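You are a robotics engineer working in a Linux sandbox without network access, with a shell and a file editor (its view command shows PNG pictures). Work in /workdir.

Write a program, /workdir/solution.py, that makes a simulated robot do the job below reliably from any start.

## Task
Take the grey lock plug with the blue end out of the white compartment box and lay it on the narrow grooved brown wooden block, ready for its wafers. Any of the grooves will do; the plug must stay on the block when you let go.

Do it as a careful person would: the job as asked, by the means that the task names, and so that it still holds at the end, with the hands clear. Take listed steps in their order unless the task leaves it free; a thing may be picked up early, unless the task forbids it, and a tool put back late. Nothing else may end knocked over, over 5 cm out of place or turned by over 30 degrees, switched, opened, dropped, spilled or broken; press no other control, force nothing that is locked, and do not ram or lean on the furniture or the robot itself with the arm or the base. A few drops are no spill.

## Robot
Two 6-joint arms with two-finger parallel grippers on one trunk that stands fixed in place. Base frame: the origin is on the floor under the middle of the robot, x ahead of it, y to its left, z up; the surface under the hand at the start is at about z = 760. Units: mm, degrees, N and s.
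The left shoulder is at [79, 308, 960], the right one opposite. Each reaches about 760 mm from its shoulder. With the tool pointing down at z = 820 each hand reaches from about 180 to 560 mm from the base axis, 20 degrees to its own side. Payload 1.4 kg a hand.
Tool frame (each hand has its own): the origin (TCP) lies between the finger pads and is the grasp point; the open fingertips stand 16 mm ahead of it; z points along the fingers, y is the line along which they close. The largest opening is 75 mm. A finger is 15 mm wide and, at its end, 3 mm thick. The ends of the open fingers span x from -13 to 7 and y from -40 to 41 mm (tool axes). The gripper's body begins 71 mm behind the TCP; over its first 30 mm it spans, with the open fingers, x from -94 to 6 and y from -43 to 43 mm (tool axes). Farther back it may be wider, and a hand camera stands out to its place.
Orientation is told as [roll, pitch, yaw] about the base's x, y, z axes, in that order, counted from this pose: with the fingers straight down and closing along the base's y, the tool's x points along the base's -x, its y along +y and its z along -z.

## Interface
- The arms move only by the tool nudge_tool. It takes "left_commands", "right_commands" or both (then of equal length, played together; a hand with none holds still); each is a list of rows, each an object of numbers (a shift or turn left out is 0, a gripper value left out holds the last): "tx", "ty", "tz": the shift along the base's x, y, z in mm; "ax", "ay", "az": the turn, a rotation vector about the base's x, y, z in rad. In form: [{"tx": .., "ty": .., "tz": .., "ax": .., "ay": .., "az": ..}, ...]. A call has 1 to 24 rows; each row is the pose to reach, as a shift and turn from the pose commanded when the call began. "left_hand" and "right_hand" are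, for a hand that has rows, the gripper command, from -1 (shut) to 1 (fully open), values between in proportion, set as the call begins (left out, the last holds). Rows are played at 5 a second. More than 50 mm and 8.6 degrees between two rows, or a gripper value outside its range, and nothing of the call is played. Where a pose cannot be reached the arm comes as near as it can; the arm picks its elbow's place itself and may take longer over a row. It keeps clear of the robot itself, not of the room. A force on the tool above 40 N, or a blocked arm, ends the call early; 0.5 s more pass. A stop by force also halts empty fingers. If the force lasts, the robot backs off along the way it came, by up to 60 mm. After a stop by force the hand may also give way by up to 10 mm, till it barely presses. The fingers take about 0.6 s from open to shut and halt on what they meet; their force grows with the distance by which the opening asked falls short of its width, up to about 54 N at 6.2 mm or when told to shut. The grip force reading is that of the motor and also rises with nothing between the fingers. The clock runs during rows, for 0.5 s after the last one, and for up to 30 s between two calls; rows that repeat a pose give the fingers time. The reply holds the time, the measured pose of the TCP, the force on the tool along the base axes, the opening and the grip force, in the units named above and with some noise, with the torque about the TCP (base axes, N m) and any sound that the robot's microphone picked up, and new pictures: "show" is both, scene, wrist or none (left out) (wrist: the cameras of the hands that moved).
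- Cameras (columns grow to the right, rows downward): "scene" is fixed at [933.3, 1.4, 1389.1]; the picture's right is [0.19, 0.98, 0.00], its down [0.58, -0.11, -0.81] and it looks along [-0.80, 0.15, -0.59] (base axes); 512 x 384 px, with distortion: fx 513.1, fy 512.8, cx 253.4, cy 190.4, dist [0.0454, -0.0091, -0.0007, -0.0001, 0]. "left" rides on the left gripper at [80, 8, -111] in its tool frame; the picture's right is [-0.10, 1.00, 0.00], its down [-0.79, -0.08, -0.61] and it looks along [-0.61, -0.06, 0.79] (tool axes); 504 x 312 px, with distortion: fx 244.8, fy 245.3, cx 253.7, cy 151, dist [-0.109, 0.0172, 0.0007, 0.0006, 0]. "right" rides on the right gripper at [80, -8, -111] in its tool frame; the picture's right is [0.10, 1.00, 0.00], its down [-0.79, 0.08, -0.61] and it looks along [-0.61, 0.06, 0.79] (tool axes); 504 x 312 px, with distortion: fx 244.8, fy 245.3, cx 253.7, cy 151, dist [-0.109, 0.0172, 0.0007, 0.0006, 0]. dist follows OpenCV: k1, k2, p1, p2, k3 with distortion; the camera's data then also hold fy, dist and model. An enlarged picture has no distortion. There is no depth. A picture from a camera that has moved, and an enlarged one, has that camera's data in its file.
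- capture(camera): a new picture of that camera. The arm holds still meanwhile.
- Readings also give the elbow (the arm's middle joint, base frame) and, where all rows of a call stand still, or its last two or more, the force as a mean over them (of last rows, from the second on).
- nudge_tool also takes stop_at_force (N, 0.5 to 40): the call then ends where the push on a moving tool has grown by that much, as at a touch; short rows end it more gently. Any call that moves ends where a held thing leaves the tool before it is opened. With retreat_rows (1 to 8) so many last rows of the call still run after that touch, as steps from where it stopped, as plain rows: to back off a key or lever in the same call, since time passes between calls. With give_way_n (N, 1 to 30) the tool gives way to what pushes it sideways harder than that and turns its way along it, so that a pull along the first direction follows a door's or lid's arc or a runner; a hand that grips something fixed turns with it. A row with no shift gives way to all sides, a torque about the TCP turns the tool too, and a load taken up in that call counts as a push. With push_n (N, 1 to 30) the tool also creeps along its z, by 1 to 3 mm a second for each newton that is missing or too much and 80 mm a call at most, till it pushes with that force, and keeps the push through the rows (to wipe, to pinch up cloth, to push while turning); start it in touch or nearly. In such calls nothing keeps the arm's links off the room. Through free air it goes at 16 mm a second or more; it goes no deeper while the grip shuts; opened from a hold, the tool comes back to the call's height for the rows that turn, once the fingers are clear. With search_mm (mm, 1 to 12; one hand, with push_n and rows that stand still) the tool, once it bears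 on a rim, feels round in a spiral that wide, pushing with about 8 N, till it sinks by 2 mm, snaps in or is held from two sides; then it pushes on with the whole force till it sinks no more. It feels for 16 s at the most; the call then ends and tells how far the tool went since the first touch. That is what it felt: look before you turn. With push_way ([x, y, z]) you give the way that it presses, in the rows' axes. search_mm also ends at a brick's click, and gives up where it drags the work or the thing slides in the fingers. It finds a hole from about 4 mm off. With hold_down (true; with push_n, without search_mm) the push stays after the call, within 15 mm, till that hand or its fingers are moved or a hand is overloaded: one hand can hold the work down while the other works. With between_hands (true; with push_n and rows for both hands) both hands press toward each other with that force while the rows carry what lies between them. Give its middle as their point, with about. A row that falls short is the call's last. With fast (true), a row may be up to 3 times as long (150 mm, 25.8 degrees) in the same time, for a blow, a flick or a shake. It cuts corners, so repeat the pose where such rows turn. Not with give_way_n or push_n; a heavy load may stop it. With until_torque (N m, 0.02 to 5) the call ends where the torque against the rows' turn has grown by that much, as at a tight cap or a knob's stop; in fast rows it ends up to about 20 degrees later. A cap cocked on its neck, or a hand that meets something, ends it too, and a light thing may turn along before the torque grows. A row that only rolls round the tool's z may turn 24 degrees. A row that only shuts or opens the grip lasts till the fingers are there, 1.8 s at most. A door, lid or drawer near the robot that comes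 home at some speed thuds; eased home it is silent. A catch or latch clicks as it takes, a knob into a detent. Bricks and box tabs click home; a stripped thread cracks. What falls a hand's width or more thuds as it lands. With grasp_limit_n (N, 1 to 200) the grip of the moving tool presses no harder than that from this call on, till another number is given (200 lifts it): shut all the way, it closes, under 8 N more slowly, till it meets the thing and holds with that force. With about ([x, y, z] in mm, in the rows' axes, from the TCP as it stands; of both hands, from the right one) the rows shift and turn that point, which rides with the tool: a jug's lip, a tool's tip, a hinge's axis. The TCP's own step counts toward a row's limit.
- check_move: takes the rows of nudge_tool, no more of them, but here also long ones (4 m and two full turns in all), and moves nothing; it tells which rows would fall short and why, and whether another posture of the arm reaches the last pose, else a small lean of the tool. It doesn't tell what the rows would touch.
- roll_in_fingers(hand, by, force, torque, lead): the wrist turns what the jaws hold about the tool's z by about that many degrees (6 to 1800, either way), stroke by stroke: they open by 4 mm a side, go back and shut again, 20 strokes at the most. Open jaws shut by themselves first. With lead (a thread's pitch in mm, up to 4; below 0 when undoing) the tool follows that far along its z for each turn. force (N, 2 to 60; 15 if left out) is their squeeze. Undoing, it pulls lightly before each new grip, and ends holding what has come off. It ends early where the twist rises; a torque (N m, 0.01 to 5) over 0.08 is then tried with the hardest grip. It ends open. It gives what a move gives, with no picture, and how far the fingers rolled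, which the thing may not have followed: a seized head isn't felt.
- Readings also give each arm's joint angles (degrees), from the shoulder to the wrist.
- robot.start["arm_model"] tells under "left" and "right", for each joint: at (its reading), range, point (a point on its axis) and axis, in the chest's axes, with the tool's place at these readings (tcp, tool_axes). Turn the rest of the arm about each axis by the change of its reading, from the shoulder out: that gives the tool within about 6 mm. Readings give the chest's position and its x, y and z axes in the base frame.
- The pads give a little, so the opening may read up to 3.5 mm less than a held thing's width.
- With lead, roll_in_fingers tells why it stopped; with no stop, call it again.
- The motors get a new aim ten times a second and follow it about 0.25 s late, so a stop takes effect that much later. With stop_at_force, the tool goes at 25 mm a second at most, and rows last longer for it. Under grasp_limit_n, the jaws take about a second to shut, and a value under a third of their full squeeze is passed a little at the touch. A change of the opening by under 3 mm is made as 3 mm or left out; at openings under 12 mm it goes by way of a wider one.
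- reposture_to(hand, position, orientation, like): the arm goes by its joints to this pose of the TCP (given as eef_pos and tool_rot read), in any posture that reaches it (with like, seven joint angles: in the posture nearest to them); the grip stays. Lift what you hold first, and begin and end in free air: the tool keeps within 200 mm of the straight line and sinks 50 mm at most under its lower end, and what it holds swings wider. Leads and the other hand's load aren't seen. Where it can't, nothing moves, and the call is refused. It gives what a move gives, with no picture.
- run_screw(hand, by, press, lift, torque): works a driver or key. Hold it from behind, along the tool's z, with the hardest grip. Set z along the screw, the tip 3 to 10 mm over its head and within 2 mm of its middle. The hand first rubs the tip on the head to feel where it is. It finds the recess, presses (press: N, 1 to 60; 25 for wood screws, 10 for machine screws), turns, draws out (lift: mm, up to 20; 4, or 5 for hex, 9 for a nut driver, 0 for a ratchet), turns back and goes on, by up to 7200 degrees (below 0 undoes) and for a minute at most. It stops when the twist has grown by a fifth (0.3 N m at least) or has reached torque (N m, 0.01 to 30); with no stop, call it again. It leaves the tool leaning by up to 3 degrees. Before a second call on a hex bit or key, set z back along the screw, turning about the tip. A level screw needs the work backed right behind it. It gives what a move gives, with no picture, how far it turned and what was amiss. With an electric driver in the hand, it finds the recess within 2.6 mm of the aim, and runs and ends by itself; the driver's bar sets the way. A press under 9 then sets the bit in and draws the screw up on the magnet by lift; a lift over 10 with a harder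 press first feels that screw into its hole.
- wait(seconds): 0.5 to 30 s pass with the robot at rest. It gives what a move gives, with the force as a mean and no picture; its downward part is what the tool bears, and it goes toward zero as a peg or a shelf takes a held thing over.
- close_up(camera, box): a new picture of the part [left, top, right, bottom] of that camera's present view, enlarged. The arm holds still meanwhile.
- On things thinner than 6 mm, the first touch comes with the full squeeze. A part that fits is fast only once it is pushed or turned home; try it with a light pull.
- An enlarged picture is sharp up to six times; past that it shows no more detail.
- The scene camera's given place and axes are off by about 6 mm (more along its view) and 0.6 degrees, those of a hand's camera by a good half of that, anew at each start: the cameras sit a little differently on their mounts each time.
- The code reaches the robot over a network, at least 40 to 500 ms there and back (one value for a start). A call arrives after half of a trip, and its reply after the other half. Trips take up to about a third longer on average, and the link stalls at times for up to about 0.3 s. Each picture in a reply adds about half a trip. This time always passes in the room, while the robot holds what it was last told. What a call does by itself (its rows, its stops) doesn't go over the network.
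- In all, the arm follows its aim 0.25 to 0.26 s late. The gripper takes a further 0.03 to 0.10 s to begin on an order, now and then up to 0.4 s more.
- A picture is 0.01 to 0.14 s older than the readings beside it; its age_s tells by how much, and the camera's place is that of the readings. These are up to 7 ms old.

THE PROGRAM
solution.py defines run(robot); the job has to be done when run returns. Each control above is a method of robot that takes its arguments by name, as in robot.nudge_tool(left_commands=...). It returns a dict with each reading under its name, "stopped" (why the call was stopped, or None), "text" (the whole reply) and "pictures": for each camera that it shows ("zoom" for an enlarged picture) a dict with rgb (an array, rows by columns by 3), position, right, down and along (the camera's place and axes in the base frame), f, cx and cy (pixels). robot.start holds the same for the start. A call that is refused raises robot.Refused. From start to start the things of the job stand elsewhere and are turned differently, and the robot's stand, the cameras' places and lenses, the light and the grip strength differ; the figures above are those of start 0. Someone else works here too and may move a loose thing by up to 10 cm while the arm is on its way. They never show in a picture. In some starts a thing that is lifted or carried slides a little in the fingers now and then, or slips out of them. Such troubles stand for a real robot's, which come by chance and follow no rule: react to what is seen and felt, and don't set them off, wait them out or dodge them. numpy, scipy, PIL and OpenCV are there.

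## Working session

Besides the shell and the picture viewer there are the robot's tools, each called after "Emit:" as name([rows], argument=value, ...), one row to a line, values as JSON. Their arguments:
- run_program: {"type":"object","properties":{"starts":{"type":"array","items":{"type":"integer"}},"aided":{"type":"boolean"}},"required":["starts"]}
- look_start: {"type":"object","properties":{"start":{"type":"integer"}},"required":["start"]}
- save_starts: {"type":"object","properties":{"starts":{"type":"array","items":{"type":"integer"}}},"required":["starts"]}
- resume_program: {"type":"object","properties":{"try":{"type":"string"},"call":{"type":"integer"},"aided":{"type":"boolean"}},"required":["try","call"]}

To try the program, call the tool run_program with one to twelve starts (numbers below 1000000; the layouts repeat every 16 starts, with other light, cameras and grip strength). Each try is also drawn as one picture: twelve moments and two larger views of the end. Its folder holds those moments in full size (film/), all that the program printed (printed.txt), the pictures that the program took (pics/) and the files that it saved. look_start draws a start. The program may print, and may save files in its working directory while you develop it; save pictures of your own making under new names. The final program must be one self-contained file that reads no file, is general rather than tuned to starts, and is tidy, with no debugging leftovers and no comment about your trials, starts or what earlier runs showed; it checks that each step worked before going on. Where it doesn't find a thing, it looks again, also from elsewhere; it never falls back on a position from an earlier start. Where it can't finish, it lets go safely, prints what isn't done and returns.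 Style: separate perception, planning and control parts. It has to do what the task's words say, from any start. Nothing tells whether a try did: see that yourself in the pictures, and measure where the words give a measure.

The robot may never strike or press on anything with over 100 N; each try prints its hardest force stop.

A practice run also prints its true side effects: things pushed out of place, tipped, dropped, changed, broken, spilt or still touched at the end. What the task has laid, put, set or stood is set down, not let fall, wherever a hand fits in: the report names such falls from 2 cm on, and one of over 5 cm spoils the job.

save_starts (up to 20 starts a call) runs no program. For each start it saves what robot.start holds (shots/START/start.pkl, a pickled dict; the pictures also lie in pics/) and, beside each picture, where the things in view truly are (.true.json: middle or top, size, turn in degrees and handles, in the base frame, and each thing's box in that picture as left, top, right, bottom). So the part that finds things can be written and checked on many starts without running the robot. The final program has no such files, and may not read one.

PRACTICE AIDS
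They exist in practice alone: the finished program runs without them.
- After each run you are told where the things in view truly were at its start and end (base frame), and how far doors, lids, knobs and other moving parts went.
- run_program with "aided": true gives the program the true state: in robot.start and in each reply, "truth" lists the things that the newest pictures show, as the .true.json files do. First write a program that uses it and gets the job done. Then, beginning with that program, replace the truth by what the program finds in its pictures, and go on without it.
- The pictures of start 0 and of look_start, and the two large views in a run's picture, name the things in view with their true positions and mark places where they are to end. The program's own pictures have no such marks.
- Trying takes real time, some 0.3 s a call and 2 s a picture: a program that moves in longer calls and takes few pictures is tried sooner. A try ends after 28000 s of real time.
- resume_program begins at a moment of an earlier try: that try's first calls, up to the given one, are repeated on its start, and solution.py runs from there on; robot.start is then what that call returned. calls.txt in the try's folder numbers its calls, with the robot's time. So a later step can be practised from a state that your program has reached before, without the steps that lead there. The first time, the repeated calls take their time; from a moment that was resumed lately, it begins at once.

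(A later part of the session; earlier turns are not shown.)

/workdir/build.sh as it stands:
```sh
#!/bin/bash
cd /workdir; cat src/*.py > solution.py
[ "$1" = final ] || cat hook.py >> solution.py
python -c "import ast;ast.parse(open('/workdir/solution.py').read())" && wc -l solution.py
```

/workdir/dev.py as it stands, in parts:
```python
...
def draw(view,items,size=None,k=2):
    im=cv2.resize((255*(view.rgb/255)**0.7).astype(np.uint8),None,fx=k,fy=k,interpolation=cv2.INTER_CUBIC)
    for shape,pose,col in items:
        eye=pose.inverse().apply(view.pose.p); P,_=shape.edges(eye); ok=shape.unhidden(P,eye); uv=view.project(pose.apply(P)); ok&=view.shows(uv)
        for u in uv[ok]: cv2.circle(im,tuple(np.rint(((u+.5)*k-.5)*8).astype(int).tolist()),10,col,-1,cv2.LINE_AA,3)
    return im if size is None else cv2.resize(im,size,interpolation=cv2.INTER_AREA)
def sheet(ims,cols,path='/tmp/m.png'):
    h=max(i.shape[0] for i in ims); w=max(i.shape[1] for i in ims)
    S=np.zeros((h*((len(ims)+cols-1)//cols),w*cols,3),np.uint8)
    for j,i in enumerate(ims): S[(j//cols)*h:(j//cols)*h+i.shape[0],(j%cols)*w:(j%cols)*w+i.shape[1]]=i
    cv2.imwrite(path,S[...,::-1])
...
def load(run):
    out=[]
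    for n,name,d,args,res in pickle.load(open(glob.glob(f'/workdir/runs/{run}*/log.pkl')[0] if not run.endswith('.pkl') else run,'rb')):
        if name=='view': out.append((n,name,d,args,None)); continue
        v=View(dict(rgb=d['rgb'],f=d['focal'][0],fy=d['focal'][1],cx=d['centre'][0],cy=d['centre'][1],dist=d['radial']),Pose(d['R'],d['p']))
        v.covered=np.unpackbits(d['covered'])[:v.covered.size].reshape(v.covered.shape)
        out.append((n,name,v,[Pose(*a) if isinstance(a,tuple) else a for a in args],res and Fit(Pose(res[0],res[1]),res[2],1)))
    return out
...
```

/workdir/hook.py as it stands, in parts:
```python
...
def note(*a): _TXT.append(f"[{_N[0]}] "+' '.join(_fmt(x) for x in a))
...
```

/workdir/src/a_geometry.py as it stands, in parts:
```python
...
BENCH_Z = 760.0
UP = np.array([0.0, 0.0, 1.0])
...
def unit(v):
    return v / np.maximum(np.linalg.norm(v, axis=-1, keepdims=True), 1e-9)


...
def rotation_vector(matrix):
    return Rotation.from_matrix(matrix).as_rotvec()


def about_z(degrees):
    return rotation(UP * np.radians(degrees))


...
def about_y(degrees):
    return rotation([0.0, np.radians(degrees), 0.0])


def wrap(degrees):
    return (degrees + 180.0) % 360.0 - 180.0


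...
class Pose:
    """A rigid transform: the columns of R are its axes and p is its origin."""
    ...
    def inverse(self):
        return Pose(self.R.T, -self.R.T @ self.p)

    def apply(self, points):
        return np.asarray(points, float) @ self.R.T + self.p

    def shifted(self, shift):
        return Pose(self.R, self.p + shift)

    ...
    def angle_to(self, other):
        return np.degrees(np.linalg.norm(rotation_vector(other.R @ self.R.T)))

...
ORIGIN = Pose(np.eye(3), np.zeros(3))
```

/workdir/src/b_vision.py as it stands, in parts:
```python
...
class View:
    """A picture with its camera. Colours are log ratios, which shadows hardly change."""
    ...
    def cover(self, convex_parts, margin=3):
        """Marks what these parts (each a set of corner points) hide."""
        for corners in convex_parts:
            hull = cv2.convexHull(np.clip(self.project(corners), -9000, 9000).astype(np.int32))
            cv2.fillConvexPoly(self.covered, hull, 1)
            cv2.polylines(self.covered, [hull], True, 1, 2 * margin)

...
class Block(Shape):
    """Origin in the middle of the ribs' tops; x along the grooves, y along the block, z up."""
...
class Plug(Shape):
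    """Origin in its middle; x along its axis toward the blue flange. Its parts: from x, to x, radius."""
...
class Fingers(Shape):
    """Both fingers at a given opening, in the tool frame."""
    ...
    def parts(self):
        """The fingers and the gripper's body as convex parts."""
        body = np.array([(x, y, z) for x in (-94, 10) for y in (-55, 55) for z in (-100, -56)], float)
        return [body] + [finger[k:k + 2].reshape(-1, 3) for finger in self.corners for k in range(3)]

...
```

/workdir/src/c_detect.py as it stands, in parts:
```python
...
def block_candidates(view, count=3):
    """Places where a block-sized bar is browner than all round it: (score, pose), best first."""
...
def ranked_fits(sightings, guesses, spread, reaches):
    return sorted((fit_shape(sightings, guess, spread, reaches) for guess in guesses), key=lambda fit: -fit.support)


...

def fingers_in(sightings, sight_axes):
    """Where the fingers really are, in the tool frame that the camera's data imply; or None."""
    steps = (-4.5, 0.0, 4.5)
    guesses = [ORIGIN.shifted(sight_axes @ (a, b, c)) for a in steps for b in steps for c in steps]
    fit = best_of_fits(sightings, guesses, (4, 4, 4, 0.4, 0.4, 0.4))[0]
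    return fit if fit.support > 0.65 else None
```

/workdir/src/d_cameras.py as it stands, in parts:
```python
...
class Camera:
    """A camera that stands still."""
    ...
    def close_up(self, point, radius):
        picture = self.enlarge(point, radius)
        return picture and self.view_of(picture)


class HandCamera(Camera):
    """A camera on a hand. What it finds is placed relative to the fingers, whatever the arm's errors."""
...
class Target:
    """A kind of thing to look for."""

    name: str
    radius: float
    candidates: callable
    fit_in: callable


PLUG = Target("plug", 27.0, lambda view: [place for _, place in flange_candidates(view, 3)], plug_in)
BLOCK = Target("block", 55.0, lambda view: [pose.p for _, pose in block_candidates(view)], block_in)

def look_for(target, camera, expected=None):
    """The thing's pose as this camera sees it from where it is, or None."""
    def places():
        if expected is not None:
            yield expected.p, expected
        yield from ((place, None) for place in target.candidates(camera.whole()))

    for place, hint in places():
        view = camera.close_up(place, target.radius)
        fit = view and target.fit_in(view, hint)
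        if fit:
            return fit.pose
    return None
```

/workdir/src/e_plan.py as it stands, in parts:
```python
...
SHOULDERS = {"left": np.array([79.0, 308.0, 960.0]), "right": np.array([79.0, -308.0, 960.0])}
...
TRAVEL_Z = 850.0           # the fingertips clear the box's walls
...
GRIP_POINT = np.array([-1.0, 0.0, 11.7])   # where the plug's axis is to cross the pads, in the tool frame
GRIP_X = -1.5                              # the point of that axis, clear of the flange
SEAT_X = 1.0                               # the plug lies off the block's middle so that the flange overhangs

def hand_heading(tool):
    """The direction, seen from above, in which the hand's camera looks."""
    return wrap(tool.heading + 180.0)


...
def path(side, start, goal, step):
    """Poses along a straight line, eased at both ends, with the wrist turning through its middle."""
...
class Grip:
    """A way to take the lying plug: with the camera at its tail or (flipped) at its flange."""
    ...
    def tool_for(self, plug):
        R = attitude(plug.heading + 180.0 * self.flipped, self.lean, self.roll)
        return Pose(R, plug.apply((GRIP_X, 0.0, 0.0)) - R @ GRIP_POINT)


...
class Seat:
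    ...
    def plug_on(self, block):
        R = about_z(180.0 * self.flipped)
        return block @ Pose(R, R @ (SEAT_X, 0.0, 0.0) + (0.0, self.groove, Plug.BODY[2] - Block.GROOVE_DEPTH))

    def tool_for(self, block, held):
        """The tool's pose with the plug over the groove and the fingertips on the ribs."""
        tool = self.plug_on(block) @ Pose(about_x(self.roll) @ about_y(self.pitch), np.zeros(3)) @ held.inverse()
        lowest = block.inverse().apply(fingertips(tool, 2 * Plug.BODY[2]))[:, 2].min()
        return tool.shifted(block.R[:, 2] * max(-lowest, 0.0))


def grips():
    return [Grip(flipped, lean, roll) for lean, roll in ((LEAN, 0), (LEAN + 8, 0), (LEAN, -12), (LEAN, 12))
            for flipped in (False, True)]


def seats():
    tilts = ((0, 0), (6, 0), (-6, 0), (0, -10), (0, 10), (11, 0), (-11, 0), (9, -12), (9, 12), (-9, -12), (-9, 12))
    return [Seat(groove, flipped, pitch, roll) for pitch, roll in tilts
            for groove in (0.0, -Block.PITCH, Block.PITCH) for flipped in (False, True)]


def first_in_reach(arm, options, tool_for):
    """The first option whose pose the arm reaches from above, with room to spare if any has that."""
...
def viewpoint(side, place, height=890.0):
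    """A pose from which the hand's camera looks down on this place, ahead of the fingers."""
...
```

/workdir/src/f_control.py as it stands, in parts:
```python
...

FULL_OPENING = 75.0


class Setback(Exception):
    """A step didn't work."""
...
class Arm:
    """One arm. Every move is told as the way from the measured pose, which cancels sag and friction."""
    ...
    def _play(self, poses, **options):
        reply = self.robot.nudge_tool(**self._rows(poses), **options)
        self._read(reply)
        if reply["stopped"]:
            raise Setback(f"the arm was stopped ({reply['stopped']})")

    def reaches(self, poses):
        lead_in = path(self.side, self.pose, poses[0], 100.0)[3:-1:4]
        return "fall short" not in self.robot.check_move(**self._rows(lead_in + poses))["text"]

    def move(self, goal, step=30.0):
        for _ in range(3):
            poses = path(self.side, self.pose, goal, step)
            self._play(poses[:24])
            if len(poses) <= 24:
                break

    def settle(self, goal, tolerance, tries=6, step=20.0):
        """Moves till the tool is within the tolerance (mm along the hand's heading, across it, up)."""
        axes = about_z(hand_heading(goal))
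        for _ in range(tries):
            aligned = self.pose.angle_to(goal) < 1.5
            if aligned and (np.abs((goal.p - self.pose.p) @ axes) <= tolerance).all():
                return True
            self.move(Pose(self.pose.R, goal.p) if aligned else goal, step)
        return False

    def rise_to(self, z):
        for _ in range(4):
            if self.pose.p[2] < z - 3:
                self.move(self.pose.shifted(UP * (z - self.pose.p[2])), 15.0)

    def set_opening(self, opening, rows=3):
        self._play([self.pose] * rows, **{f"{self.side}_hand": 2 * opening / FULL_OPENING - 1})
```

```bash
cd /workdir; python - <<'E'
s=open('src/c_detect.py').read()
s=s.replace('''def fingers_in(''','''def held_plug_in(view, expected):
    """The pose of the plug between the fingers, where it can only have slid or swung; or None."""
    guesses = [expected @ Pose(about_y(pitch), (x, 0.0, z)) for pitch in (0, -7, 7, -15, 15, -25, 25)
               for x, z in ((0, 0), (-3, 0), (3, 0), (0, -3), (-7, 0), (7, 0), (3, -3))]
    fits = ranked_fits([(view, Plug())], guesses, (2, 0.3, 2, 0.1, 3, 0.5), (1.5, 1.0, 0.7, 0.5))

    def merit(fit):
        return fit.support - 0.015 * np.linalg.norm(fit.pose.p - expected.p) - 0.006 * fit.pose.angle_to(expected)

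    best = max(fits, key=merit)
    return best if best.support > 0.4 else None


def lies_in_groove(plug, block):
    local = block.inverse() @ plug
    x, y, z = local.p
    return bool(abs(x) < 8 and np.abs(y - Block().grooves).min() < 3 and abs(z) < 6 and abs(local.R[1, 0]) < 0.2)


def fingers_in(''')
open('src/c_detect.py','w').write(s)

s=open('src/d_cameras.py').read()
s=s.replace('''    fit_in: callable
''','''    fit_in: callable
    reversible: bool = False
''').replace("block_candidates(view)], block_in)","block_candidates(view)], block_in, True)")
s=s.replace('''        if fit:
            return fit.pose
    return None
''','''        if fit:
            reversed_ = target.reversible and expected is not None and fit.pose.R[:, 0] @ expected.R[:, 0] < 0
            return Pose(fit.pose.R @ about_z(180.0 * reversed_), fit.pose.p)
    return None
''')
open('src/d_cameras.py','w').write(s)

s=open('src/e_plan.py').read()
s=s.replace("GRIP_X = -1.5  ","GRIP_X = -2.5  ").replace("SEAT_X = 1.0 ","SEAT_X = 2.0 ")
s=s.rstrip()+'''


def survey(side, last_seen):
    """Viewpoints for a search: round where the thing was last seen, then over the whole bench."""
    places = [] if last_seen is None else [last_seen.p + (x, y, 0) for x, y in ((0, 0), (50, 40), (-40, -50))]
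    sign = np.sign(SHOULDERS[side][1])
    places += [np.array([x, y * sign, BENCH_Z]) for x, y in
               ((300, -60), (420, 0), (460, 150), (420, 330), (280, 300), (280, 120))]
    return [viewpoint(side, place) for place in places]


'''
open('src/e_plan.py','w').write(s)

s=open('src/f_control.py').read()
a=s.index('    def settle('); b=s.index('    def rise_to')
s=s[:a]+'''    def miss(self, goal):
        """How far the goal is off: along the hand's heading, across it, and up."""
        return (goal.p - self.pose.p) @ about_z(hand_heading(goal))

    def lower_to(self, goal, tolerance, tries=6):
        """Comes down on the goal. Small steps make the joints stick and jump, so each try starts from above."""
        for _ in range(tries):
            if (np.abs(self.miss(goal)) <= tolerance).all() and self.pose.angle_to(goal) < 1.5:
                return True
            R = goal.R if self.pose.angle_to(goal) > 1.0 else self.pose.R
            above = Pose(R, goal.p + UP * RUN_UP)
            self._play(path(self.side, self.pose, above, 12.0)[-20:]
                       + [Pose(R, goal.p + UP * RUN_UP * share) for share in (1.0, 0.6, 0.25, 0.0)])
        return bool((np.abs(self.miss(goal)) <= tolerance).all())

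    def touch_down(self, most):
        """Sinks gently till the tool stalls. Gives the height of the touch, or None if it met nothing."""
        top, asked = self.pose.p[2], 0.0
        while top - self.pose.p[2] < most:
            before = self.pose.p[2]
            self.move(self.pose.shifted(-UP * PROBE_STEP), 4.0)
            asked += PROBE_STEP
            if before - self.pose.p[2] < 0.3 * PROBE_STEP:
                touch = self.pose.p[2]
                self.move(self.pose.shifted(UP * (asked - (top - touch))))
                return touch
        return None

'''+s[b:]
s=s.replace("FULL_OPENING = 75.0\n","FULL_OPENING = 75.0\nRUN_UP = 16.0\nPROBE_STEP = 7.0\n")
open('src/f_control.py','w').write(s)
E
cat > src/g_job.py <<'E'
# ---------------------------------------------------------------------------
# The job
# ---------------------------------------------------------------------------

ROUNDS = 10
GRASP_OPENING = 30.0
LIFT = 58.0                # takes the plug just over the box's wall
CLEAR_Z = 900.0


class Job:
    def __init__(self, robot):
        self.robot = robot
        self.scene = Camera(robot, "scene")
        self.plug = self.block = None   # where they were last seen
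        self.held = None                # the plug's pose in the tool frame
        self.taken_at = None
        self.safe_z = TRAVEL_Z
        self.choose_arm()

    # -- getting ready ------------------------------------------------------

    def choose_arm(self):
        self.block = look_for(BLOCK, self.scene)
        on_left = self.block is not None and self.block.p[1] > 100
        working, idle = ("left", "right") if on_left else ("right", "left")
        self.arm, self.idle = Arm(self.robot, working), Arm(self.robot, idle)
        self.eye = HandCamera(self.robot, self.arm)

    def make_room(self):
        shoulder, pose = SHOULDERS[self.idle.side], self.idle.pose
        if pose.p[1] / shoulder[1] < 1.1:
            self.idle.move(Pose(pose.R, shoulder * (1, 1.25, 1) + (190, 0, 15)), 40.0)

    def calibrate(self):
        if self.arm.opening < FULL_OPENING - 1:
            self.arm.set_opening(FULL_OPENING, 5)
        for pose in survey(self.arm.side, None):
            if self.eye.calibrate():
                return
            self.travel_to(pose)
        raise Setback("the hand's camera can't make out the fingers")

    # -- moving about and looking -------------------------------------------

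    def travel_to(self, goal):
        self.arm.rise_to(self.safe_z)
        self.arm.move(goal, 30.0 if self.held is None else 18.0)

    def hover_over(self, goal):
        self.travel_to(Pose(goal.R, (*goal.p[:2], self.safe_z)))

    def find(self, target, last_seen):
        for pose in [None] + survey(self.arm.side, last_seen):
            if pose is not None:
                if not self.arm.reaches([pose]):
                    continue
                self.travel_to(pose)
            found = look_for(target, self.eye) or look_for(target, self.scene)
            if found:
                return found
        raise Setback(f"the {target.name} is nowhere to be seen")

    def look_again(self, target, limit):
        """Updates a thing's place from the hand's camera; it must still be about where it was."""
        before = getattr(self, target.name)
        now = look_for(target, self.eye, before) or look_for(target, self.eye, before)
        if now is None:
            setattr(self, target.name, self.find(target, before))
            raise Setback(f"lost sight of the {target.name}")
        setattr(self, target.name, now)
        if np.linalg.norm((now.p - before.p)[:2]) > limit or abs(wrap(now.heading - before.heading)) > 20:
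            raise Setback(f"the {target.name} has moved")

    def close_in(self, target, goal_now, heights):
        """Comes down in stages, each only once the hand is seen to be over the goal."""
        limit = 35.0
        for height in heights:
            for _ in range(4):
                self.look_again(target, limit)
                goal, limit = goal_now(), 15.0
                miss = self.arm.miss(goal)
                if np.hypot(*miss[:2]) < 5 and self.arm.pose.angle_to(goal) < 4:
                    break
                self.arm.move(goal.shifted(-UP * miss[2]))
            else:
                raise Setback(f"the hand doesn't get over the {target.name}")
            self.arm.move(goal.shifted(UP * height), 12.0)

    # -- the steps ----------------------------------------------------------

    def plug_is_seated(self):
        if self.block is not None and np.linalg.norm(self.plug.p - self.block.p) > 160:
            return False
        plug, block = look_for(PLUG, self.eye, self.plug), look_for(BLOCK, self.eye, self.block)
        self.plug, self.block = plug or self.plug, block or self.block
        return plug is not None and block is not None and lies_in_groove(plug, block)

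    def pick_up(self):
        arm = self.arm
        grip = first_in_reach(arm, grips(), lambda grip: grip.tool_for(self.plug))
        if grip is None:
            raise Setback("the plug is out of reach")
        self.hover_over(grip.tool_for(self.plug))
        if arm.opening > FULL_OPENING - 1:
            self.eye.calibrate()
        arm.set_opening(GRASP_OPENING)
        self.close_in(PLUG, lambda: grip.tool_for(self.plug), (40.0, 16.0))
        self.look_again(PLUG, 10.0)
        sight = unit(self.plug.p - self.eye.pose().p)
        arm.lower_to(grip.tool_for(self.plug).shifted(UP * 2), (2.0, 1.5, 2.0), 3)
        touch = arm.touch_down(12.0)
        if touch is None:
            raise Setback("the fingers found nothing to rest on beside the plug")
        error = touch + 0.5 - grip.tool_for(self.plug).p[2]
        note('touch error', error)
        if error > 8:
            raise Setback("something is in the way of the fingers")
        self.plug = self.plug.shifted(sight * error / sight[2])
        goal = grip.tool_for(self.plug)
        arm.lower_to(goal, (1.5, 1.0, 1.0))
        note('grasp miss', arm.miss(goal))
        self.taken_at = arm.pose
        held = arm.pose.inverse() @ self.plug
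        arm.set_opening(0.0, 5)
        if not self.grips_plug():
            arm.set_opening(GRASP_OPENING)
            raise Setback("the fingers missed the plug")
        along = unit(held.R[:, 0] * (1, 0, 1))
        across = np.array([0.0, np.sign(held.R[1, 1]), 0.0])
        self.held = Pose(np.column_stack([along, across, np.cross(along, across)]), held.p * (1, 0, 1))
        note('held', self.held)
        self.safe_z = min(arm.pose.p[2] + LIFT, TRAVEL_Z)
        arm.rise_to(self.safe_z)

    def grips_plug(self):
        return 8.0 < self.arm.opening < 16.0

    def check_hold(self):
        """Follows the plug where it has slid in the fingers."""
        if not self.grips_plug():
            raise Setback("the plug slipped out")
        expected = self.arm.pose @ self.held
        view = self.eye.close_up(expected.p, 20.0)
        fit = held_plug_in(view, self.arm.pose @ self.held)
        if fit:
            self.held = self.arm.pose.inverse() @ fit.pose
        note('held', self.held)

    def lay_down(self):
        arm = self.arm
        self.check_hold()
        seat = first_in_reach(arm, seats(), lambda seat: seat.tool_for(self.block, self.held))
        note('seat', seat)
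        if seat is None:
            raise Setback("the block is out of reach")

        def goal_now():
            return seat.tool_for(self.block, self.held).shifted(UP * 2.5)

        self.hover_over(goal_now())
        self.check_hold()
        self.close_in(BLOCK, goal_now, (20.0,))
        for attempt in range(8):
            self.check_hold()
            self.look_again(BLOCK, 15.0)
            slack = 1 + attempt / 4
            note('lay miss', arm.miss(goal_now()))
            if (np.abs(arm.miss(goal_now())) < np.array([1.6, 0.9, 1.5]) * slack).all():
                break
            arm.lower_to(goal_now(), np.array([1.2, 0.6, 1.2]) * slack)
        else:
            raise Setback("the plug doesn't get over the groove")
        self.plug = seat.plug_on(self.block)
        self.let_go()

    def let_go(self):
        self.arm.set_opening(17.0)
        self.held, self.safe_z = None, TRAVEL_Z
        self.arm.set_opening(GRASP_OPENING)
        self.arm.rise_to(self.arm.pose.p[2] + 35)

    def recover(self):
        if self.held is not None and not self.grips_plug():
            self.plug = self.arm.pose @ self.held
            self.plug = self.plug.shifted(UP * (Plug.REST_Z - self.plug.p[2]))
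            self.held, self.safe_z = None, TRAVEL_Z
            self.arm.set_opening(GRASP_OPENING)
        self.arm.rise_to(self.safe_z)

    def do(self):
        self.make_room()
        self.calibrate()
        self.block = self.block or self.find(BLOCK, None)
        for round_ in range(ROUNDS):
            try:
                if round_:
                    self.recover()
                if self.held is None:
                    self.plug = self.find(PLUG, self.plug)
                    if round_ and self.plug_is_seated():
                        return
                    self.pick_up()
                self.lay_down()
                if self.plug_is_seated():
                    return
                raise Setback("the plug doesn't lie in a groove")
            except Setback as setback:
                note('SETBACK', setback)
                last = setback
        raise last


def run(robot):
    job = Job(robot)
    try:
        job.do()
    except Setback as setback:
        print(f"Not done: {setback}.")
    job.arm.rise_to(CLEAR_Z)
E
./build.sh; cat > /tmp/a.py <<'E'
exec(open('/workdir/dev.py').read())
ims=[]
for n,k,pc,a,f in load('011'):
    if k=='view' and n in(33,36,61):
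        T=Pose(a[0],a[1]); v=View(pc,T@Pose(a[2],a[3])); v.cover([T.apply(p) for p in Fingers(a[4]).parts()])
        g=Grip(False).tool_for(ORIGIN).inverse()@Pose(about_y(-2),np.zeros(3))
        f=held_plug_in(v,T@g); print(n,f and round(f.support,2),f and (g.inverse()@T.inverse()@f.pose).p.round(1),f and np.degrees(rotation_vector((g.inverse()@T.inverse()@f.pose).R)).round(1))
        ims.append(draw(v,[(Plug(),f.pose,(255,0,0))] if f else [])[:,250:760])
sheet(ims,3)
E
python /tmp/a.py
```

```text
1118 solution.py
33 0.53 [-0.6  0.1 -0. ] [0.  3.9 0.2]
36 0.64 [-0.7 -0.  -1. ] [ 0.  -2.5 -0. ]
61 0.67 [-0.5 -0.  -1.2] [ 0.  -2.9 -0.1]
```

View /tmp/m.png

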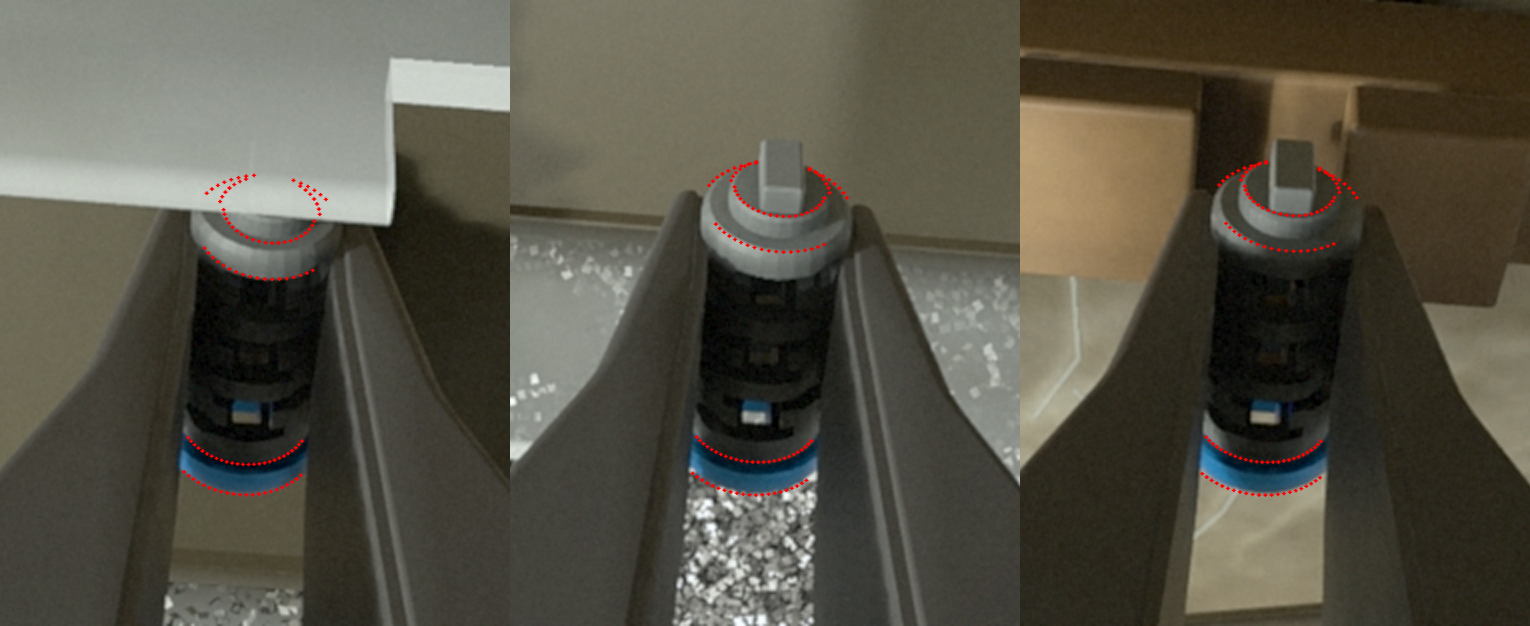

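Emit:
run_program(starts=[17,18,20,28,29,30], aided=true)

```text
start 17: the program ran to its end; ended at 200 s after 264 calls; force stops 0; side effects: none; picture: runs/013_start17/film.png
truly, at the start (base frame, mm): lock plug middle [450.0, 48.0, 770.0], turned -135.0 degrees; grooved block middle [380.0, -40.0, 769.0], turned 110.0 degrees; key pair middle [313.0, -147.0, 779.0], turned 83.0 degrees; second key middle [323.0, -152.0, 769.0], turned to 51.1 degrees (shut -150.0, open 150.0); key ring middle [302.0, -155.0, 769.0], turned to -28.9 degrees (shut -150.0, open 150.0); key pair middle [267.0, -156.0, 769.0], turned -168.0 degrees; key ring middle [301.0, -179.0, 774.0], turned to -40.8 degrees (shut -150.0, open 150.0); key middle [333.0, -157.0, 763.0], turned -38.0 degrees; key pair middle [349.0, -192.0, 785.0], turned 157.0 degrees; high-window wafer middle [347.0, 78.0, 761.0], turned -141.0 degrees; high-window wafer middle [358.0, 96.0, 761.0], turned 22.0 degrees; high-window wafer middle [356.0, 75.0, 763.0], turned -85.0 degrees; high-window wafer middle [356.0, 87.0, 761.0], turned -142.0 degrees; high-window wafer middle [352.0, 69.0, 763.0], turned -29.0 degrees; key pair middle [361.0, -126.0, 764.0], turned 131.0 degrees; key middle [269.0, -63.0, 763.0], turned 65.0 degrees
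truly, at the end (base frame, mm): lock plug middle [370.0, -44.0, 778.0], turned -73.0 degrees; grooved block middle [371.0, -47.0, 769.0], turned 108.0 degrees; key pair middle [361.0, -126.0, 764.0], turned 131.0 degrees; second key middle [323.0, -152.0, 769.0], turned to 51.1 degrees (shut -150.0, open 150.0); key ring middle [378.0, -156.0, 764.0], turned to -39.6 degrees (shut -150.0, open 150.0); key pair middle [313.0, -147.0, 779.0], turned 83.0 degrees; key middle [333.0, -157.0, 763.0], turned -38.0 degrees; key middle [269.0, -63.0, 763.0], turned 65.0 degrees; high-window wafer middle [361.0, 53.0, 763.0], turned 36.0 degrees; key ring middle [302.0, -155.0, 769.0], turned to -28.9 degrees (shut -150.0, open 150.0); high-window wafer middle [382.0, 56.0, 762.0], turned 60.0 degrees; high-window wafer middle [371.0, 58.0, 762.0], turned 83.0 degrees; high-window wafer middle [371.0, 64.0, 765.0], turned 43.0 degrees; high-window wafer middle [387.0, 63.0, 763.0], turned -136.0 degrees; high-window wafer middle [376.0, 65.0, 762.0], turned -107.0 degrees; high-window wafer middle [382.0, 66.0, 763.0], turned -161.0 degrees
truly, parts that move: second key turns from -150 (shut) to 150 (open) degrees: 51.1 at the start, 51.1 to 51.1 on the way, 51.1 at the end; key ring turns from -150 (shut) to 150 (open) degrees: -28.9 at the start, -28.9 to -28.9 on the way, -28.9 at the end; key ring turns from -150 (shut) to 150 (open) degrees: -40.8 at the start, -40.8 to -40.8 on the way, -40.8 at the end; second key turns from -150 (shut) to 150 (open) degrees: 51.1 at the start, 51.1 to 51.1 on the way, 51.1 at the end; second key turns from -150 (shut) to 150 (open) degrees: 9 at the start, 9 to 9 on the way, 9 at the end; key ring turns from -150 (shut) to 150 (open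) degrees: -39.6 at the start, -39.6 to -39.6 on the way, -39.6 at the end; key ring turns from -150 (shut) to 150 (open) degrees: 17.8 at the start, 17.8 to 17.8 on the way, 17.8 at the end; second key turns from -150 (shut) to 150 (open) degrees: 1.8 at the start, 1.8 to 1.8 on the way, 1.8 at the end

start 18: the program ran to its end; ended at 59 s after 52 calls; force stops 0; side effects: none; picture: runs/013_start18/film.png
truly, at the start (base frame, mm): lock plug middle [415.0, 12.0, 770.0], turned -135.0 degrees; grooved block middle [356.0, -123.0, 769.0], turned 52.0 degrees; key ring middle [348.0, -239.0, 781.0], turned to 17.8 degrees (shut -150.0, open 150.0); second key middle [372.0, -241.0, 779.0], turned to 1.8 degrees (shut -150.0, open 150.0); key pair middle [314.0, -228.0, 785.0], turned 156.0 degrees; key ring middle [341.0, -282.0, 788.0], turned to -6.8 degrees (shut -150.0, open 150.0); second key middle [317.0, -283.0, 794.0], turned to 47.5 degrees (shut -150.0, open 150.0); second key middle [327.0, -265.0, 784.0], turned to 19.4 degrees (shut -150.0, open 150.0); second key middle [390.0, -254.0, 775.0], turned to 39.9 degrees (shut -150.0, open 150.0); key pair middle [362.0, -311.0, 794.0], turned -53.0 degrees; second key middle [357.0, -222.0, 769.0], turned to 24.1 degrees (shut -150.0, open 150.0); key pair middle [349.0, -257.0, 777.0], turned 67.0 degrees; key ring middle [383.0, -275.0, 776.0], turned to -6.4 degrees (shut -150.0, open 150.0); key pair middle [329.0, -286.0, 789.0], turned 24.0 degrees; second key middle [349.0, -214.0, 763.0], turned to 32.5 degrees (shut -150.0, open 150.0); key pair middle [390.0, -269.0, 768.0], turned -38.0 degrees
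truly, at the end (base frame, mm): lock plug middle [358.0, -123.0, 778.0], turned -128.0 degrees; grooved block middle [358.0, -124.0, 769.0], turned 53.0 degrees; key pair middle [326.0, -161.0, 764.0], turned 131.0 degrees; key ring middle [342.0, -192.0, 764.0], turned to -39.6 degrees (shut -150.0, open 150.0); second key middle [288.0, -188.0, 769.0], turned to 51.1 degrees (shut -150.0, open 150.0); key pair middle [278.0, -183.0, 779.0], turned 83.0 degrees; key pair middle [314.0, -228.0, 785.0], turned 156.0 degrees; second key middle [357.0, -222.0, 769.0], turned to 24.1 degrees (shut -150.0, open 150.0); second key middle [349.0, -214.0, 763.0], turned to 32.5 degrees (shut -150.0, open 150.0); key middle [297.0, -192.0, 763.0], turned -38.0 degrees; key ring middle [348.0, -239.0, 781.0], turned to 17.8 degrees (shut -150.0, open 150.0); second key middle [372.0, -241.0, 779.0], turned to 1.8 degrees (shut -150.0, open 150.0); key pair middle [231.0, -192.0, 769.0], turned -168.0 degrees; second key middle [327.0, -265.0, 784.0], turned to 19.4 degrees (shut -150.0, open 150.0); second key middle [390.0, -254.0, 775.0], turned to 39.9 degrees (shut -150.0, open 150.0); key middle [234.0, -98.0, 763.0], turned 65.0 degrees
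truly, parts that move: key ring turns from -150 (shut) to 150 (open) degrees: 17.8 at the start, 17.8 to 17.8 on the way, 17.8 at the end; second key turns from -150 (shut) to 150 (open) degrees: 1.8 at the start, 1.8 to 1.8 on the way, 1.8 at the end; key ring turns from -150 (shut) to 150 (open) degrees: -6.8 at the start, -6.8 to -6.8 on the way, -6.8 at the end; second key turns from -150 (shut) to 150 (open) degrees: 47.5 at the start, 47.5 to 47.5 on the way, 47.5 at the end; second key turns from -150 (shut) to 150 (open) degrees: 19.4 at the start, 19.4 to 19.4 on the way, 19.4 at the end; second key turns from -150 (shut) to 150 (open) degrees: 39.9 at the start, 39.9 to 39.9 on the way, 39.9 at the end; second key turns from -150 (shut) to 150 (open) degrees: 24.1 at the start, 24.1 to 24.1 on the way, 24.1 at the end; key ring turns from -150 (shut) to 150 (open) degrees: -6.4 at the start, -6.4 to -6.4 on the way, -6.4 at the end

start 20: the program ran to its end; ended at 46 s after 52 calls; force stops 0; side effects: none; picture: runs/013_start20/film.png
truly, at the start (base frame, mm): lock plug middle [415.0, 12.0, 770.0], turned -135.0 degrees; grooved block middle [275.0, -52.0, 769.0], turned 29.0 degrees; high-window wafer middle [322.0, 61.0, 761.0], turned 22.0 degrees; high-window wafer middle [346.0, 60.0, 762.0], turned 0.0 degrees; high-window wafer middle [320.0, 52.0, 761.0], turned -142.0 degrees; high-window wafer middle [350.0, 53.0, 763.0], turned 16.0 degrees; high-window wafer middle [345.0, 46.0, 763.0], turned 0.0 degrees; high-window wafer middle [320.0, 39.0, 763.0], turned -85.0 degrees; high-window wafer middle [331.0, 47.0, 761.0], turned 180.0 degrees; high-window wafer middle [331.0, 39.0, 763.0], turned 20.0 degrees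; high-window wafer middle [312.0, 42.0, 761.0], turned -141.0 degrees; high-window wafer middle [345.0, 37.0, 764.0], turned 103.0 degrees; high-window wafer middle [329.0, 34.0, 763.0], turned -9.0 degrees; high-window wafer middle [317.0, 33.0, 763.0], turned -29.0 degrees; high-window wafer middle [336.0, 29.0, 765.0], turned 43.0 degrees; high-window wafer middle [352.0, 27.0, 763.0], turned -136.0 degrees
truly, at the end (base frame, mm): lock plug middle [274.0, -51.0, 778.0], turned -151.0 degrees; grooved block middle [274.0, -51.0, 769.0], turned 28.0 degrees; key middle [234.0, -98.0, 763.0], turned 65.0 degrees; high-window wafer middle [325.0, 17.0, 763.0], turned 36.0 degrees; high-window wafer middle [317.0, 33.0, 763.0], turned -29.0 degrees; high-window wafer middle [336.0, 29.0, 765.0], turned 43.0 degrees; high-window wafer middle [329.0, 34.0, 763.0], turned -9.0 degrees; high-window wafer middle [346.0, 20.0, 762.0], turned 60.0 degrees; high-window wafer middle [320.0, 39.0, 763.0], turned -85.0 degrees; high-window wafer middle [312.0, 42.0, 761.0], turned -141.0 degrees; high-window wafer middle [331.0, 39.0, 763.0], turned 20.0 degrees; high-window wafer middle [352.0, 27.0, 763.0], turned -136.0 degrees; high-window wafer middle [345.0, 37.0, 764.0], turned 103.0 degrees; high-window wafer middle [320.0, 52.0, 761.0], turned -142.0 degrees; high-window wafer middle [331.0, 47.0, 761.0], turned 180.0 degrees; key pair middle [278.0, -183.0, 779.0], turned 83.0 degrees
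truly, parts that move: second key turns from -150 (shut) to 150 (open) degrees: 51.1 at the start, 51.1 to 51.1 on the way, 51.1 at the end; key ring turns from -150 (shut) to 150 (open) degrees: -28.9 at the start, -28.9 to -28.9 on the way, -28.9 at the end; key ring turns from -150 (shut) to 150 (open) degrees: -39.6 at the start, -39.6 to -39.6 on the way, -39.6 at the end; key ring turns from -150 (shut) to 150 (open) degrees: -40.8 at the start, -40.8 to -40.8 on the way, -40.8 at the end; key ring turns from -150 (shut) to 150 (open) degrees: 17.8 at the start, 17.8 to 17.8 on the way, 17.8 at the end; second key turns from -150 (shut) to 150 (open) degrees: 24.1 at the start, 24.1 to 24.1 on the way, 24.1 at the end; second key turns from -150 (shut) to 150 (open) degrees: 32.5 at the start, 32.5 to 32.5 on the way, 32.5 at the end

start 28: the program ran to its end; ended at 104 s after 79 calls; force stops 0; side effects: none; picture: runs/013_start28/film.png
truly, at the start (base frame, mm): lock plug middle [415.0, 12.0, 770.0], turned -135.0 degrees; grooved block middle [217.0, -59.0, 769.0], turned -47.0 degrees; key ring middle [348.0, -239.0, 781.0], turned to 17.8 degrees (shut -150.0, open 150.0); key pair middle [314.0, -228.0, 785.0], turned 156.0 degrees; second key middle [372.0, -241.0, 779.0], turned to 1.8 degrees (shut -150.0, open 150.0); second key middle [317.0, -283.0, 794.0], turned to 47.5 degrees (shut -150.0, open 150.0); second key middle [327.0, -265.0, 784.0], turned to 19.4 degrees (shut -150.0, open 150.0); key ring middle [341.0, -282.0, 788.0], turned to -6.8 degrees (shut -150.0, open 150.0); second key middle [357.0, -222.0, 769.0], turned to 24.1 degrees (shut -150.0, open 150.0); second key middle [390.0, -254.0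, 775.0], turned to 39.9 degrees (shut -150.0, open 150.0); key pair middle [349.0, -257.0, 777.0], turned 67.0 degrees; key pair middle [362.0, -311.0, 794.0], turned -53.0 degrees; key pair middle [329.0, -286.0, 789.0], turned 24.0 degrees; key ring middle [383.0, -275.0, 776.0], turned to -6.4 degrees (shut -150.0, open 150.0); second key middle [349.0, -214.0, 763.0], turned to 32.5 degrees (shut -150.0, open 150.0); key ring middle [342.0, -192.0, 764.0], turned to -39.6 degrees (shut -150.0, open 150.0)
truly, at the end (base frame, mm): lock plug middle [238.0, -36.0, 778.0], turned -48.0 degrees; grooved block middle [217.0, -59.0, 769.0], turned -47.0 degrees; key middle [234.0, -98.0, 763.0], turned 65.0 degrees; high-window wafer middle [325.0, 17.0, 763.0], turned 36.0 degrees; high-window wafer middle [317.0, 33.0, 763.0], turned -29.0 degrees; high-window wafer middle [327.0, 21.0, 762.0], turned 71.0 degrees; high-window wafer middle [328.0, 27.0, 761.0], turned -4.0 degrees; high-window wafer middle [312.0, 42.0, 761.0], turned -141.0 degrees; high-window wafer middle [320.0, 39.0, 763.0], turned -85.0 degrees; high-window wafer middle [336.0, 22.0, 762.0], turned 83.0 degrees; high-window wafer middle [329.0, 34.0, 763.0], turned -9.0 degrees; high-window wafer middle [336.0, 29.0, 765.0], turned 43.0 degrees; high-window wafer middle [331.0, 39.0, 763.0], turned 20.0 degrees; high-window wafer middle [346.0, 20.0, 762.0], turned 60.0 degrees; key middle [171.0, -141.0, 763.0], turned 15.0 degrees; high-window wafer middle [341.0, 29.0, 762.0], turned -107.0 degrees
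truly, parts that move: key ring turns from -150 (shut) to 150 (open) degrees: 17.8 at the start, 17.8 to 17.8 on the way, 17.8 at the end; second key turns from -150 (shut) to 150 (open) degrees: 1.8 at the start, 1.8 to 1.8 on the way, 1.8 at the end; second key turns from -150 (shut) to 150 (open) degrees: 47.5 at the start, 47.5 to 47.5 on the way, 47.5 at the end; second key turns from -150 (shut) to 150 (open) degrees: 19.4 at the start, 19.4 to 19.4 on the way, 19.4 at the end; key ring turns from -150 (shut) to 150 (open) degrees: -6.8 at the start, -6.8 to -6.8 on the way, -6.8 at the end; second key turns from -150 (shut) to 150 (open) degrees: 24.1 at the start, 24.1 to 24.1 on the way, 24.1 at the end; second key turns from -150 (shut) to 150 (open) degrees: 39.9 at the start, 39.9 to 39.9 on the way, 39.9 at the end; key ring turns from -150 (shut) to 150 (open) degrees: -6.4 at the start, -6.4 to -6.4 on the way, -6.4 at the end

start 29: the program ran to its end; ended at 53 s after 52 calls; force stops 0; side effects: none; picture: runs/013_start29/film.png
truly, at the start (base frame, mm): lock plug middle [450.0, 48.0, 770.0], turned -135.0 degrees; grooved block middle [305.0, 23.0, 770.0], turned -177.0 degrees; key pair middle [313.0, -147.0, 779.0], turned 83.0 degrees; second key middle [323.0, -152.0, 769.0], turned to 51.1 degrees (shut -150.0, open 150.0); key ring middle [302.0, -155.0, 769.0], turned to -28.9 degrees (shut -150.0, open 150.0); key ring middle [301.0, -179.0, 774.0], turned to -40.8 degrees (shut -150.0, open 150.0); key pair middle [267.0, -156.0, 769.0], turned -168.0 degrees; key pair middle [349.0, -192.0, 785.0], turned 157.0 degrees; high-window wafer middle [358.0, 96.0, 761.0], turned 22.0 degrees; key middle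 [333.0, -157.0, 763.0], turned -38.0 degrees; high-window wafer middle [381.0, 96.0, 762.0], turned 0.0 degrees; high-window wafer middle [356.0, 87.0, 761.0], turned -142.0 degrees; key pair middle [361.0, -126.0, 764.0], turned 131.0 degrees; high-window wafer middle [385.0, 89.0, 763.0], turned 16.0 degrees; key middle [273.0, -165.0, 763.0], turned 166.0 degrees; key middle [269.0, -63.0, 763.0], turned 65.0 degrees
truly, at the end (base frame, mm): lock plug middle [305.0, 20.0, 779.0], turned -178.0 degrees; grooved block middle [305.0, 21.0, 770.0], turned -178.0 degrees; high-window wafer middle [361.0, 53.0, 763.0], turned 36.0 degrees; high-window wafer middle [352.0, 69.0, 763.0], turned -29.0 degrees; high-window wafer middle [363.0, 56.0, 762.0], turned 71.0 degrees; high-window wafer middle [347.0, 78.0, 761.0], turned -141.0 degrees; high-window wafer middle [358.0, 69.0, 762.0], turned 4.0 degrees; high-window wafer middle [356.0, 75.0, 763.0], turned -85.0 degrees; high-window wafer middle [364.0, 69.0, 763.0], turned -9.0 degrees; high-window wafer middle [371.0, 58.0, 762.0], turned 83.0 degrees; high-window wafer middle [371.0, 64.0, 765.0], turned 43.0 degrees; high-window wafer middle [366.0, 74.0, 763.0], turned 20.0 degrees; high-window wafer middle [382.0, 56.0, 762.0], turned 60.0 degrees; key middle [269.0, -63.0, 763.0], turned 65.0 degrees; high-window wafer middle [356.0, 87.0, 761.0], turned -142.0 degrees; high-window wafer middle [366.0, 82.0, 761.0], turned 180.0 degrees
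truly, parts that move: second key turns from -150 (shut) to 150 (open) degrees: 51.1 at the start, 51.1 to 51.1 on the way, 51.1 at the end; key ring turns from -150 (shut) to 150 (open) degrees: -28.9 at the start, -28.9 to -28.9 on the way, -28.9 at the end; key ring turns from -150 (shut) to 150 (open) degrees: -40.8 at the start, -40.8 to -40.8 on the way, -40.8 at the end; second key turns from -150 (shut) to 150 (open) degrees: 51.1 at the start, 51.1 to 51.1 on the way, 51.1 at the end; second key turns from -150 (shut) to 150 (open) degrees: 9 at the start, 9 to 9 on the way, 9 at the end; key ring turns from -150 (shut) to 150 (open) degrees: 17.8 at the start, 17.8 to 17.8 on the way, 17.8 at the end; key ring turns from -150 (shut) to 150 (open) degrees: -39.6 at the start, -39.6 to -39.6 on the way, -39.6 at the end

start 30: the program ran to its end; ended at 190 s after 245 calls; force stops 0; side effects: work plug is still touched; picture: runs/013_start30/film.png
truly, at the start (base frame, mm): lock plug middle [450.0, -23.0, 770.0], turned -135.0 degrees; grooved block middle [202.0, -106.0, 771.0], turned -32.0 degrees; high-window wafer middle [358.0, 25.0, 761.0], turned 22.0 degrees; high-window wafer middle [356.0, 16.0, 761.0], turned -142.0 degrees; high-window wafer middle [347.0, 7.0, 761.0], turned -141.0 degrees; high-window wafer middle [381.0, 25.0, 762.0], turned 0.0 degrees; high-window wafer middle [356.0, 4.0, 763.0], turned -85.0 degrees; high-window wafer middle [366.0, 11.0, 761.0], turned 180.0 degrees; high-window wafer middle [366.0, 4.0, 763.0], turned 20.0 degrees; high-window wafer middle [352.0, -2.0, 763.0], turned -29.0 degrees; high-window wafer middle [380.0, 2.0, 764.0], turned 103.0 degrees; high-window wafer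 middle [371.0, -7.0, 765.0], turned 43.0 degrees; high-window wafer middle [361.0, -18.0, 763.0], turned 36.0 degrees; high-window wafer middle [382.0, -15.0, 762.0], turned 60.0 degrees; key pair middle [313.0, -218.0, 779.0], turned 83.0 degrees; key pair middle [266.0, -227.0, 769.0], turned -168.0 degrees
truly, at the end (base frame, mm): lock plug middle [215.0, -124.0, 886.0], turned 148.0 degrees; grooved block middle [202.0, -106.0, 771.0], turned -32.0 degrees; key middle [269.0, -133.0, 763.0], turned 65.0 degrees; key middle [206.0, -176.0, 763.0], turned 15.0 degrees; key pair middle [266.0, -227.0, 769.0], turned -168.0 degrees; key ring middle [302.0, -226.0, 769.0], turned to -28.9 degrees (shut -150.0, open 150.0); key pair middle [313.0, -218.0, 779.0], turned 83.0 degrees; key middle [170.0, -240.0, 763.0], turned 50.0 degrees; key middle [273.0, -236.0, 763.0], turned 166.0 degrees; second key middle [323.0, -223.0, 769.0], turned to 51.1 degrees (shut -150.0, open 150.0); key ring middle [301.0, -250.0, 774.0], turned to -40.8 degrees (shut -150.0, open 150.0); key middle [333.0, -228.0, 763.0], turned -38.0 degrees; second key middle [285.0, -267.0, 771.0], turned to 9.0 degrees (shut -150.0, open 150.0); key middle [244.0, -289.0, 763.0], turned 36.0 degrees; key pair middle [361.0, -197.0, 764.0], turned 131.0 degrees; high-window wafer middle [361.0, -18.0, 763.0], turned 36.0 degrees
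truly, parts that move: key ring turns from -150 (shut) to 150 (open) degrees: -28.9 at the start, -28.9 to -28.9 on the way, -28.9 at the end; key ring turns from -150 (shut) to 150 (open) degrees: -40.8 at the start, -40.8 to -40.8 on the way, -40.8 at the end; second key turns from -150 (shut) to 150 (open) degrees: 51.1 at the start, 51.1 to 51.1 on the way, 51.1 at the end; second key turns from -150 (shut) to 150 (open) degrees: 9 at the start, 9 to 9 on the way, 9 at the end; second key turns from -150 (shut) to 150 (open) degrees: 0.5 at the start, 0.5 to 0.5 on the way, 0.5 at the end
Not done: lost sight of the block.
```

```bash
cd /workdir; cat > summ.sh <<'E'
#!/bin/bash
for d in /workdir/runs/$1_start*; do echo "== $(basename $d)"; grep -E "SETBACK|touch error|grasp miss|lay miss|seat |Error|SHORT|None" $d/log.txt | cut -c1-130 | tr '\n' '|' | cut -c1-${2:-900}; echo; done
E
chmod +x summ.sh; ./summ.sh 013
```

```text
== 013_start17
[2] block None|[3] block None|[4] block None|[8] block None|[9] block None|[10] block None|[12] block None|[13] block None|[14] block None|[18] block None|[19] block None|[20] block None|[22] block None|[23] block None|[24] block None|[28] block None|[29] block None|[30] block None|[32] block None|[33] block None|[34] block None|[38] block None|[39] block None|[40] block None|[42] block None|[43] block None|[44] block None|[49] block None|[50] block None|[51] block None|[55] block None|[56] block None|[57] block None|[59] block None|[60] block None|[61] block None|[67] plug None|[68] plug None|[69] plug None|[87] touch error 3.76|[89] grasp miss [-0.8, 0.2, 0.4]|[94] seat Seat(groove=0.0, flipped=False, pitch=0, roll=0)|[100] lay miss [-0.1, 0.5, -29.3]|[107] block None|[109] block None|[110] block None|[111] block None|[112]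 block None|[114] block None|[115] block None|[116] block None|

== 013_start18
[22] touch error 0.61|[26] grasp miss [-1.0, 0.1, -0.5]|[31] seat Seat(groove=0.0, flipped=False, pitch=0, roll=0)|[39] lay miss [-2.1, 2.9, -27.3]|[45] lay miss [-1.7, 0.5, 0.4]|

== 013_start20
[22] touch error 0.97|[22] grasp miss [-1.2, -0.8, 0.3]|[27] seat Seat(groove=0.0, flipped=False, pitch=0, roll=0)|[30] block None|[37] lay miss [-2.1, -2.2, -26.3]|[42] lay miss [0.1, -2.1, -0.7]|[45] lay miss [0.4, -0.5, -0.2]|

== 013_start28
[2] block None|[3] block None|[4] block None|[8] block None|[9] block None|[10] block None|[12] block None|[13] block None|[14] block None|[18] block None|[19] block None|[20] block None|[38] touch error 2.43|[43] grasp miss [1.0, 0.6, 0.2]|[49] seat Seat(groove=-30.0, flipped=False, pitch=0, roll=0)|[57] lay miss [-2.1, 3.0, -24.5]|[61] lay miss [-1.4, -1.9, -1.1]|[65] lay miss [0.4, -1.5, 0.3]|[72] lay miss [0.9, -0.9, -0.8]|

== 013_start29
[21] touch error 1.56|[23] grasp miss [0.8, -0.3, 0.1]|[28] seat Seat(groove=0.0, flipped=False, pitch=0, roll=0)|[36] lay miss [-1.7, -2.6, -30.1]|[41] lay miss [2.4, -0.6, 0.3]|[45] lay miss [0.4, -0.3, -0.4]|

== 013_start30
[6] plug None|[7] plug None|[8] plug None|[10] plug None|[11] plug None|[12] plug None|[30] touch error 1.41|[30] grasp miss [-0.1, 0.6, -0.2]|[36] seat Seat(groove=0.0, flipped=True, pitch=0, roll=0)|[39] block None|[41] block None|[42] block None|[43] block None|[44] block None|[46] block None|[47] block None|[48] block None|[50] block None|[51] block None|[52] block None|[54] SETBACK lost sight of the block|[57] seat Seat(groove=0.0, flipped=True, pitch=0, roll=0)|[60] block None|[62] block None|[63] block None|[64] block None|[65] block None|[67] block None|[68] block None|[69] block None|[71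] block None|[72] block None|[73] block None|[75] SETBACK lost sight of the block|[78] seat Seat(groove=0.0, flipped=True, pitch=0, roll=0)|[81] block None|[83] block None|[84] block None|[85] block None|[86] block None|[88] block None|[89] block None|[90] block None|[92] block None|[93] block No
```

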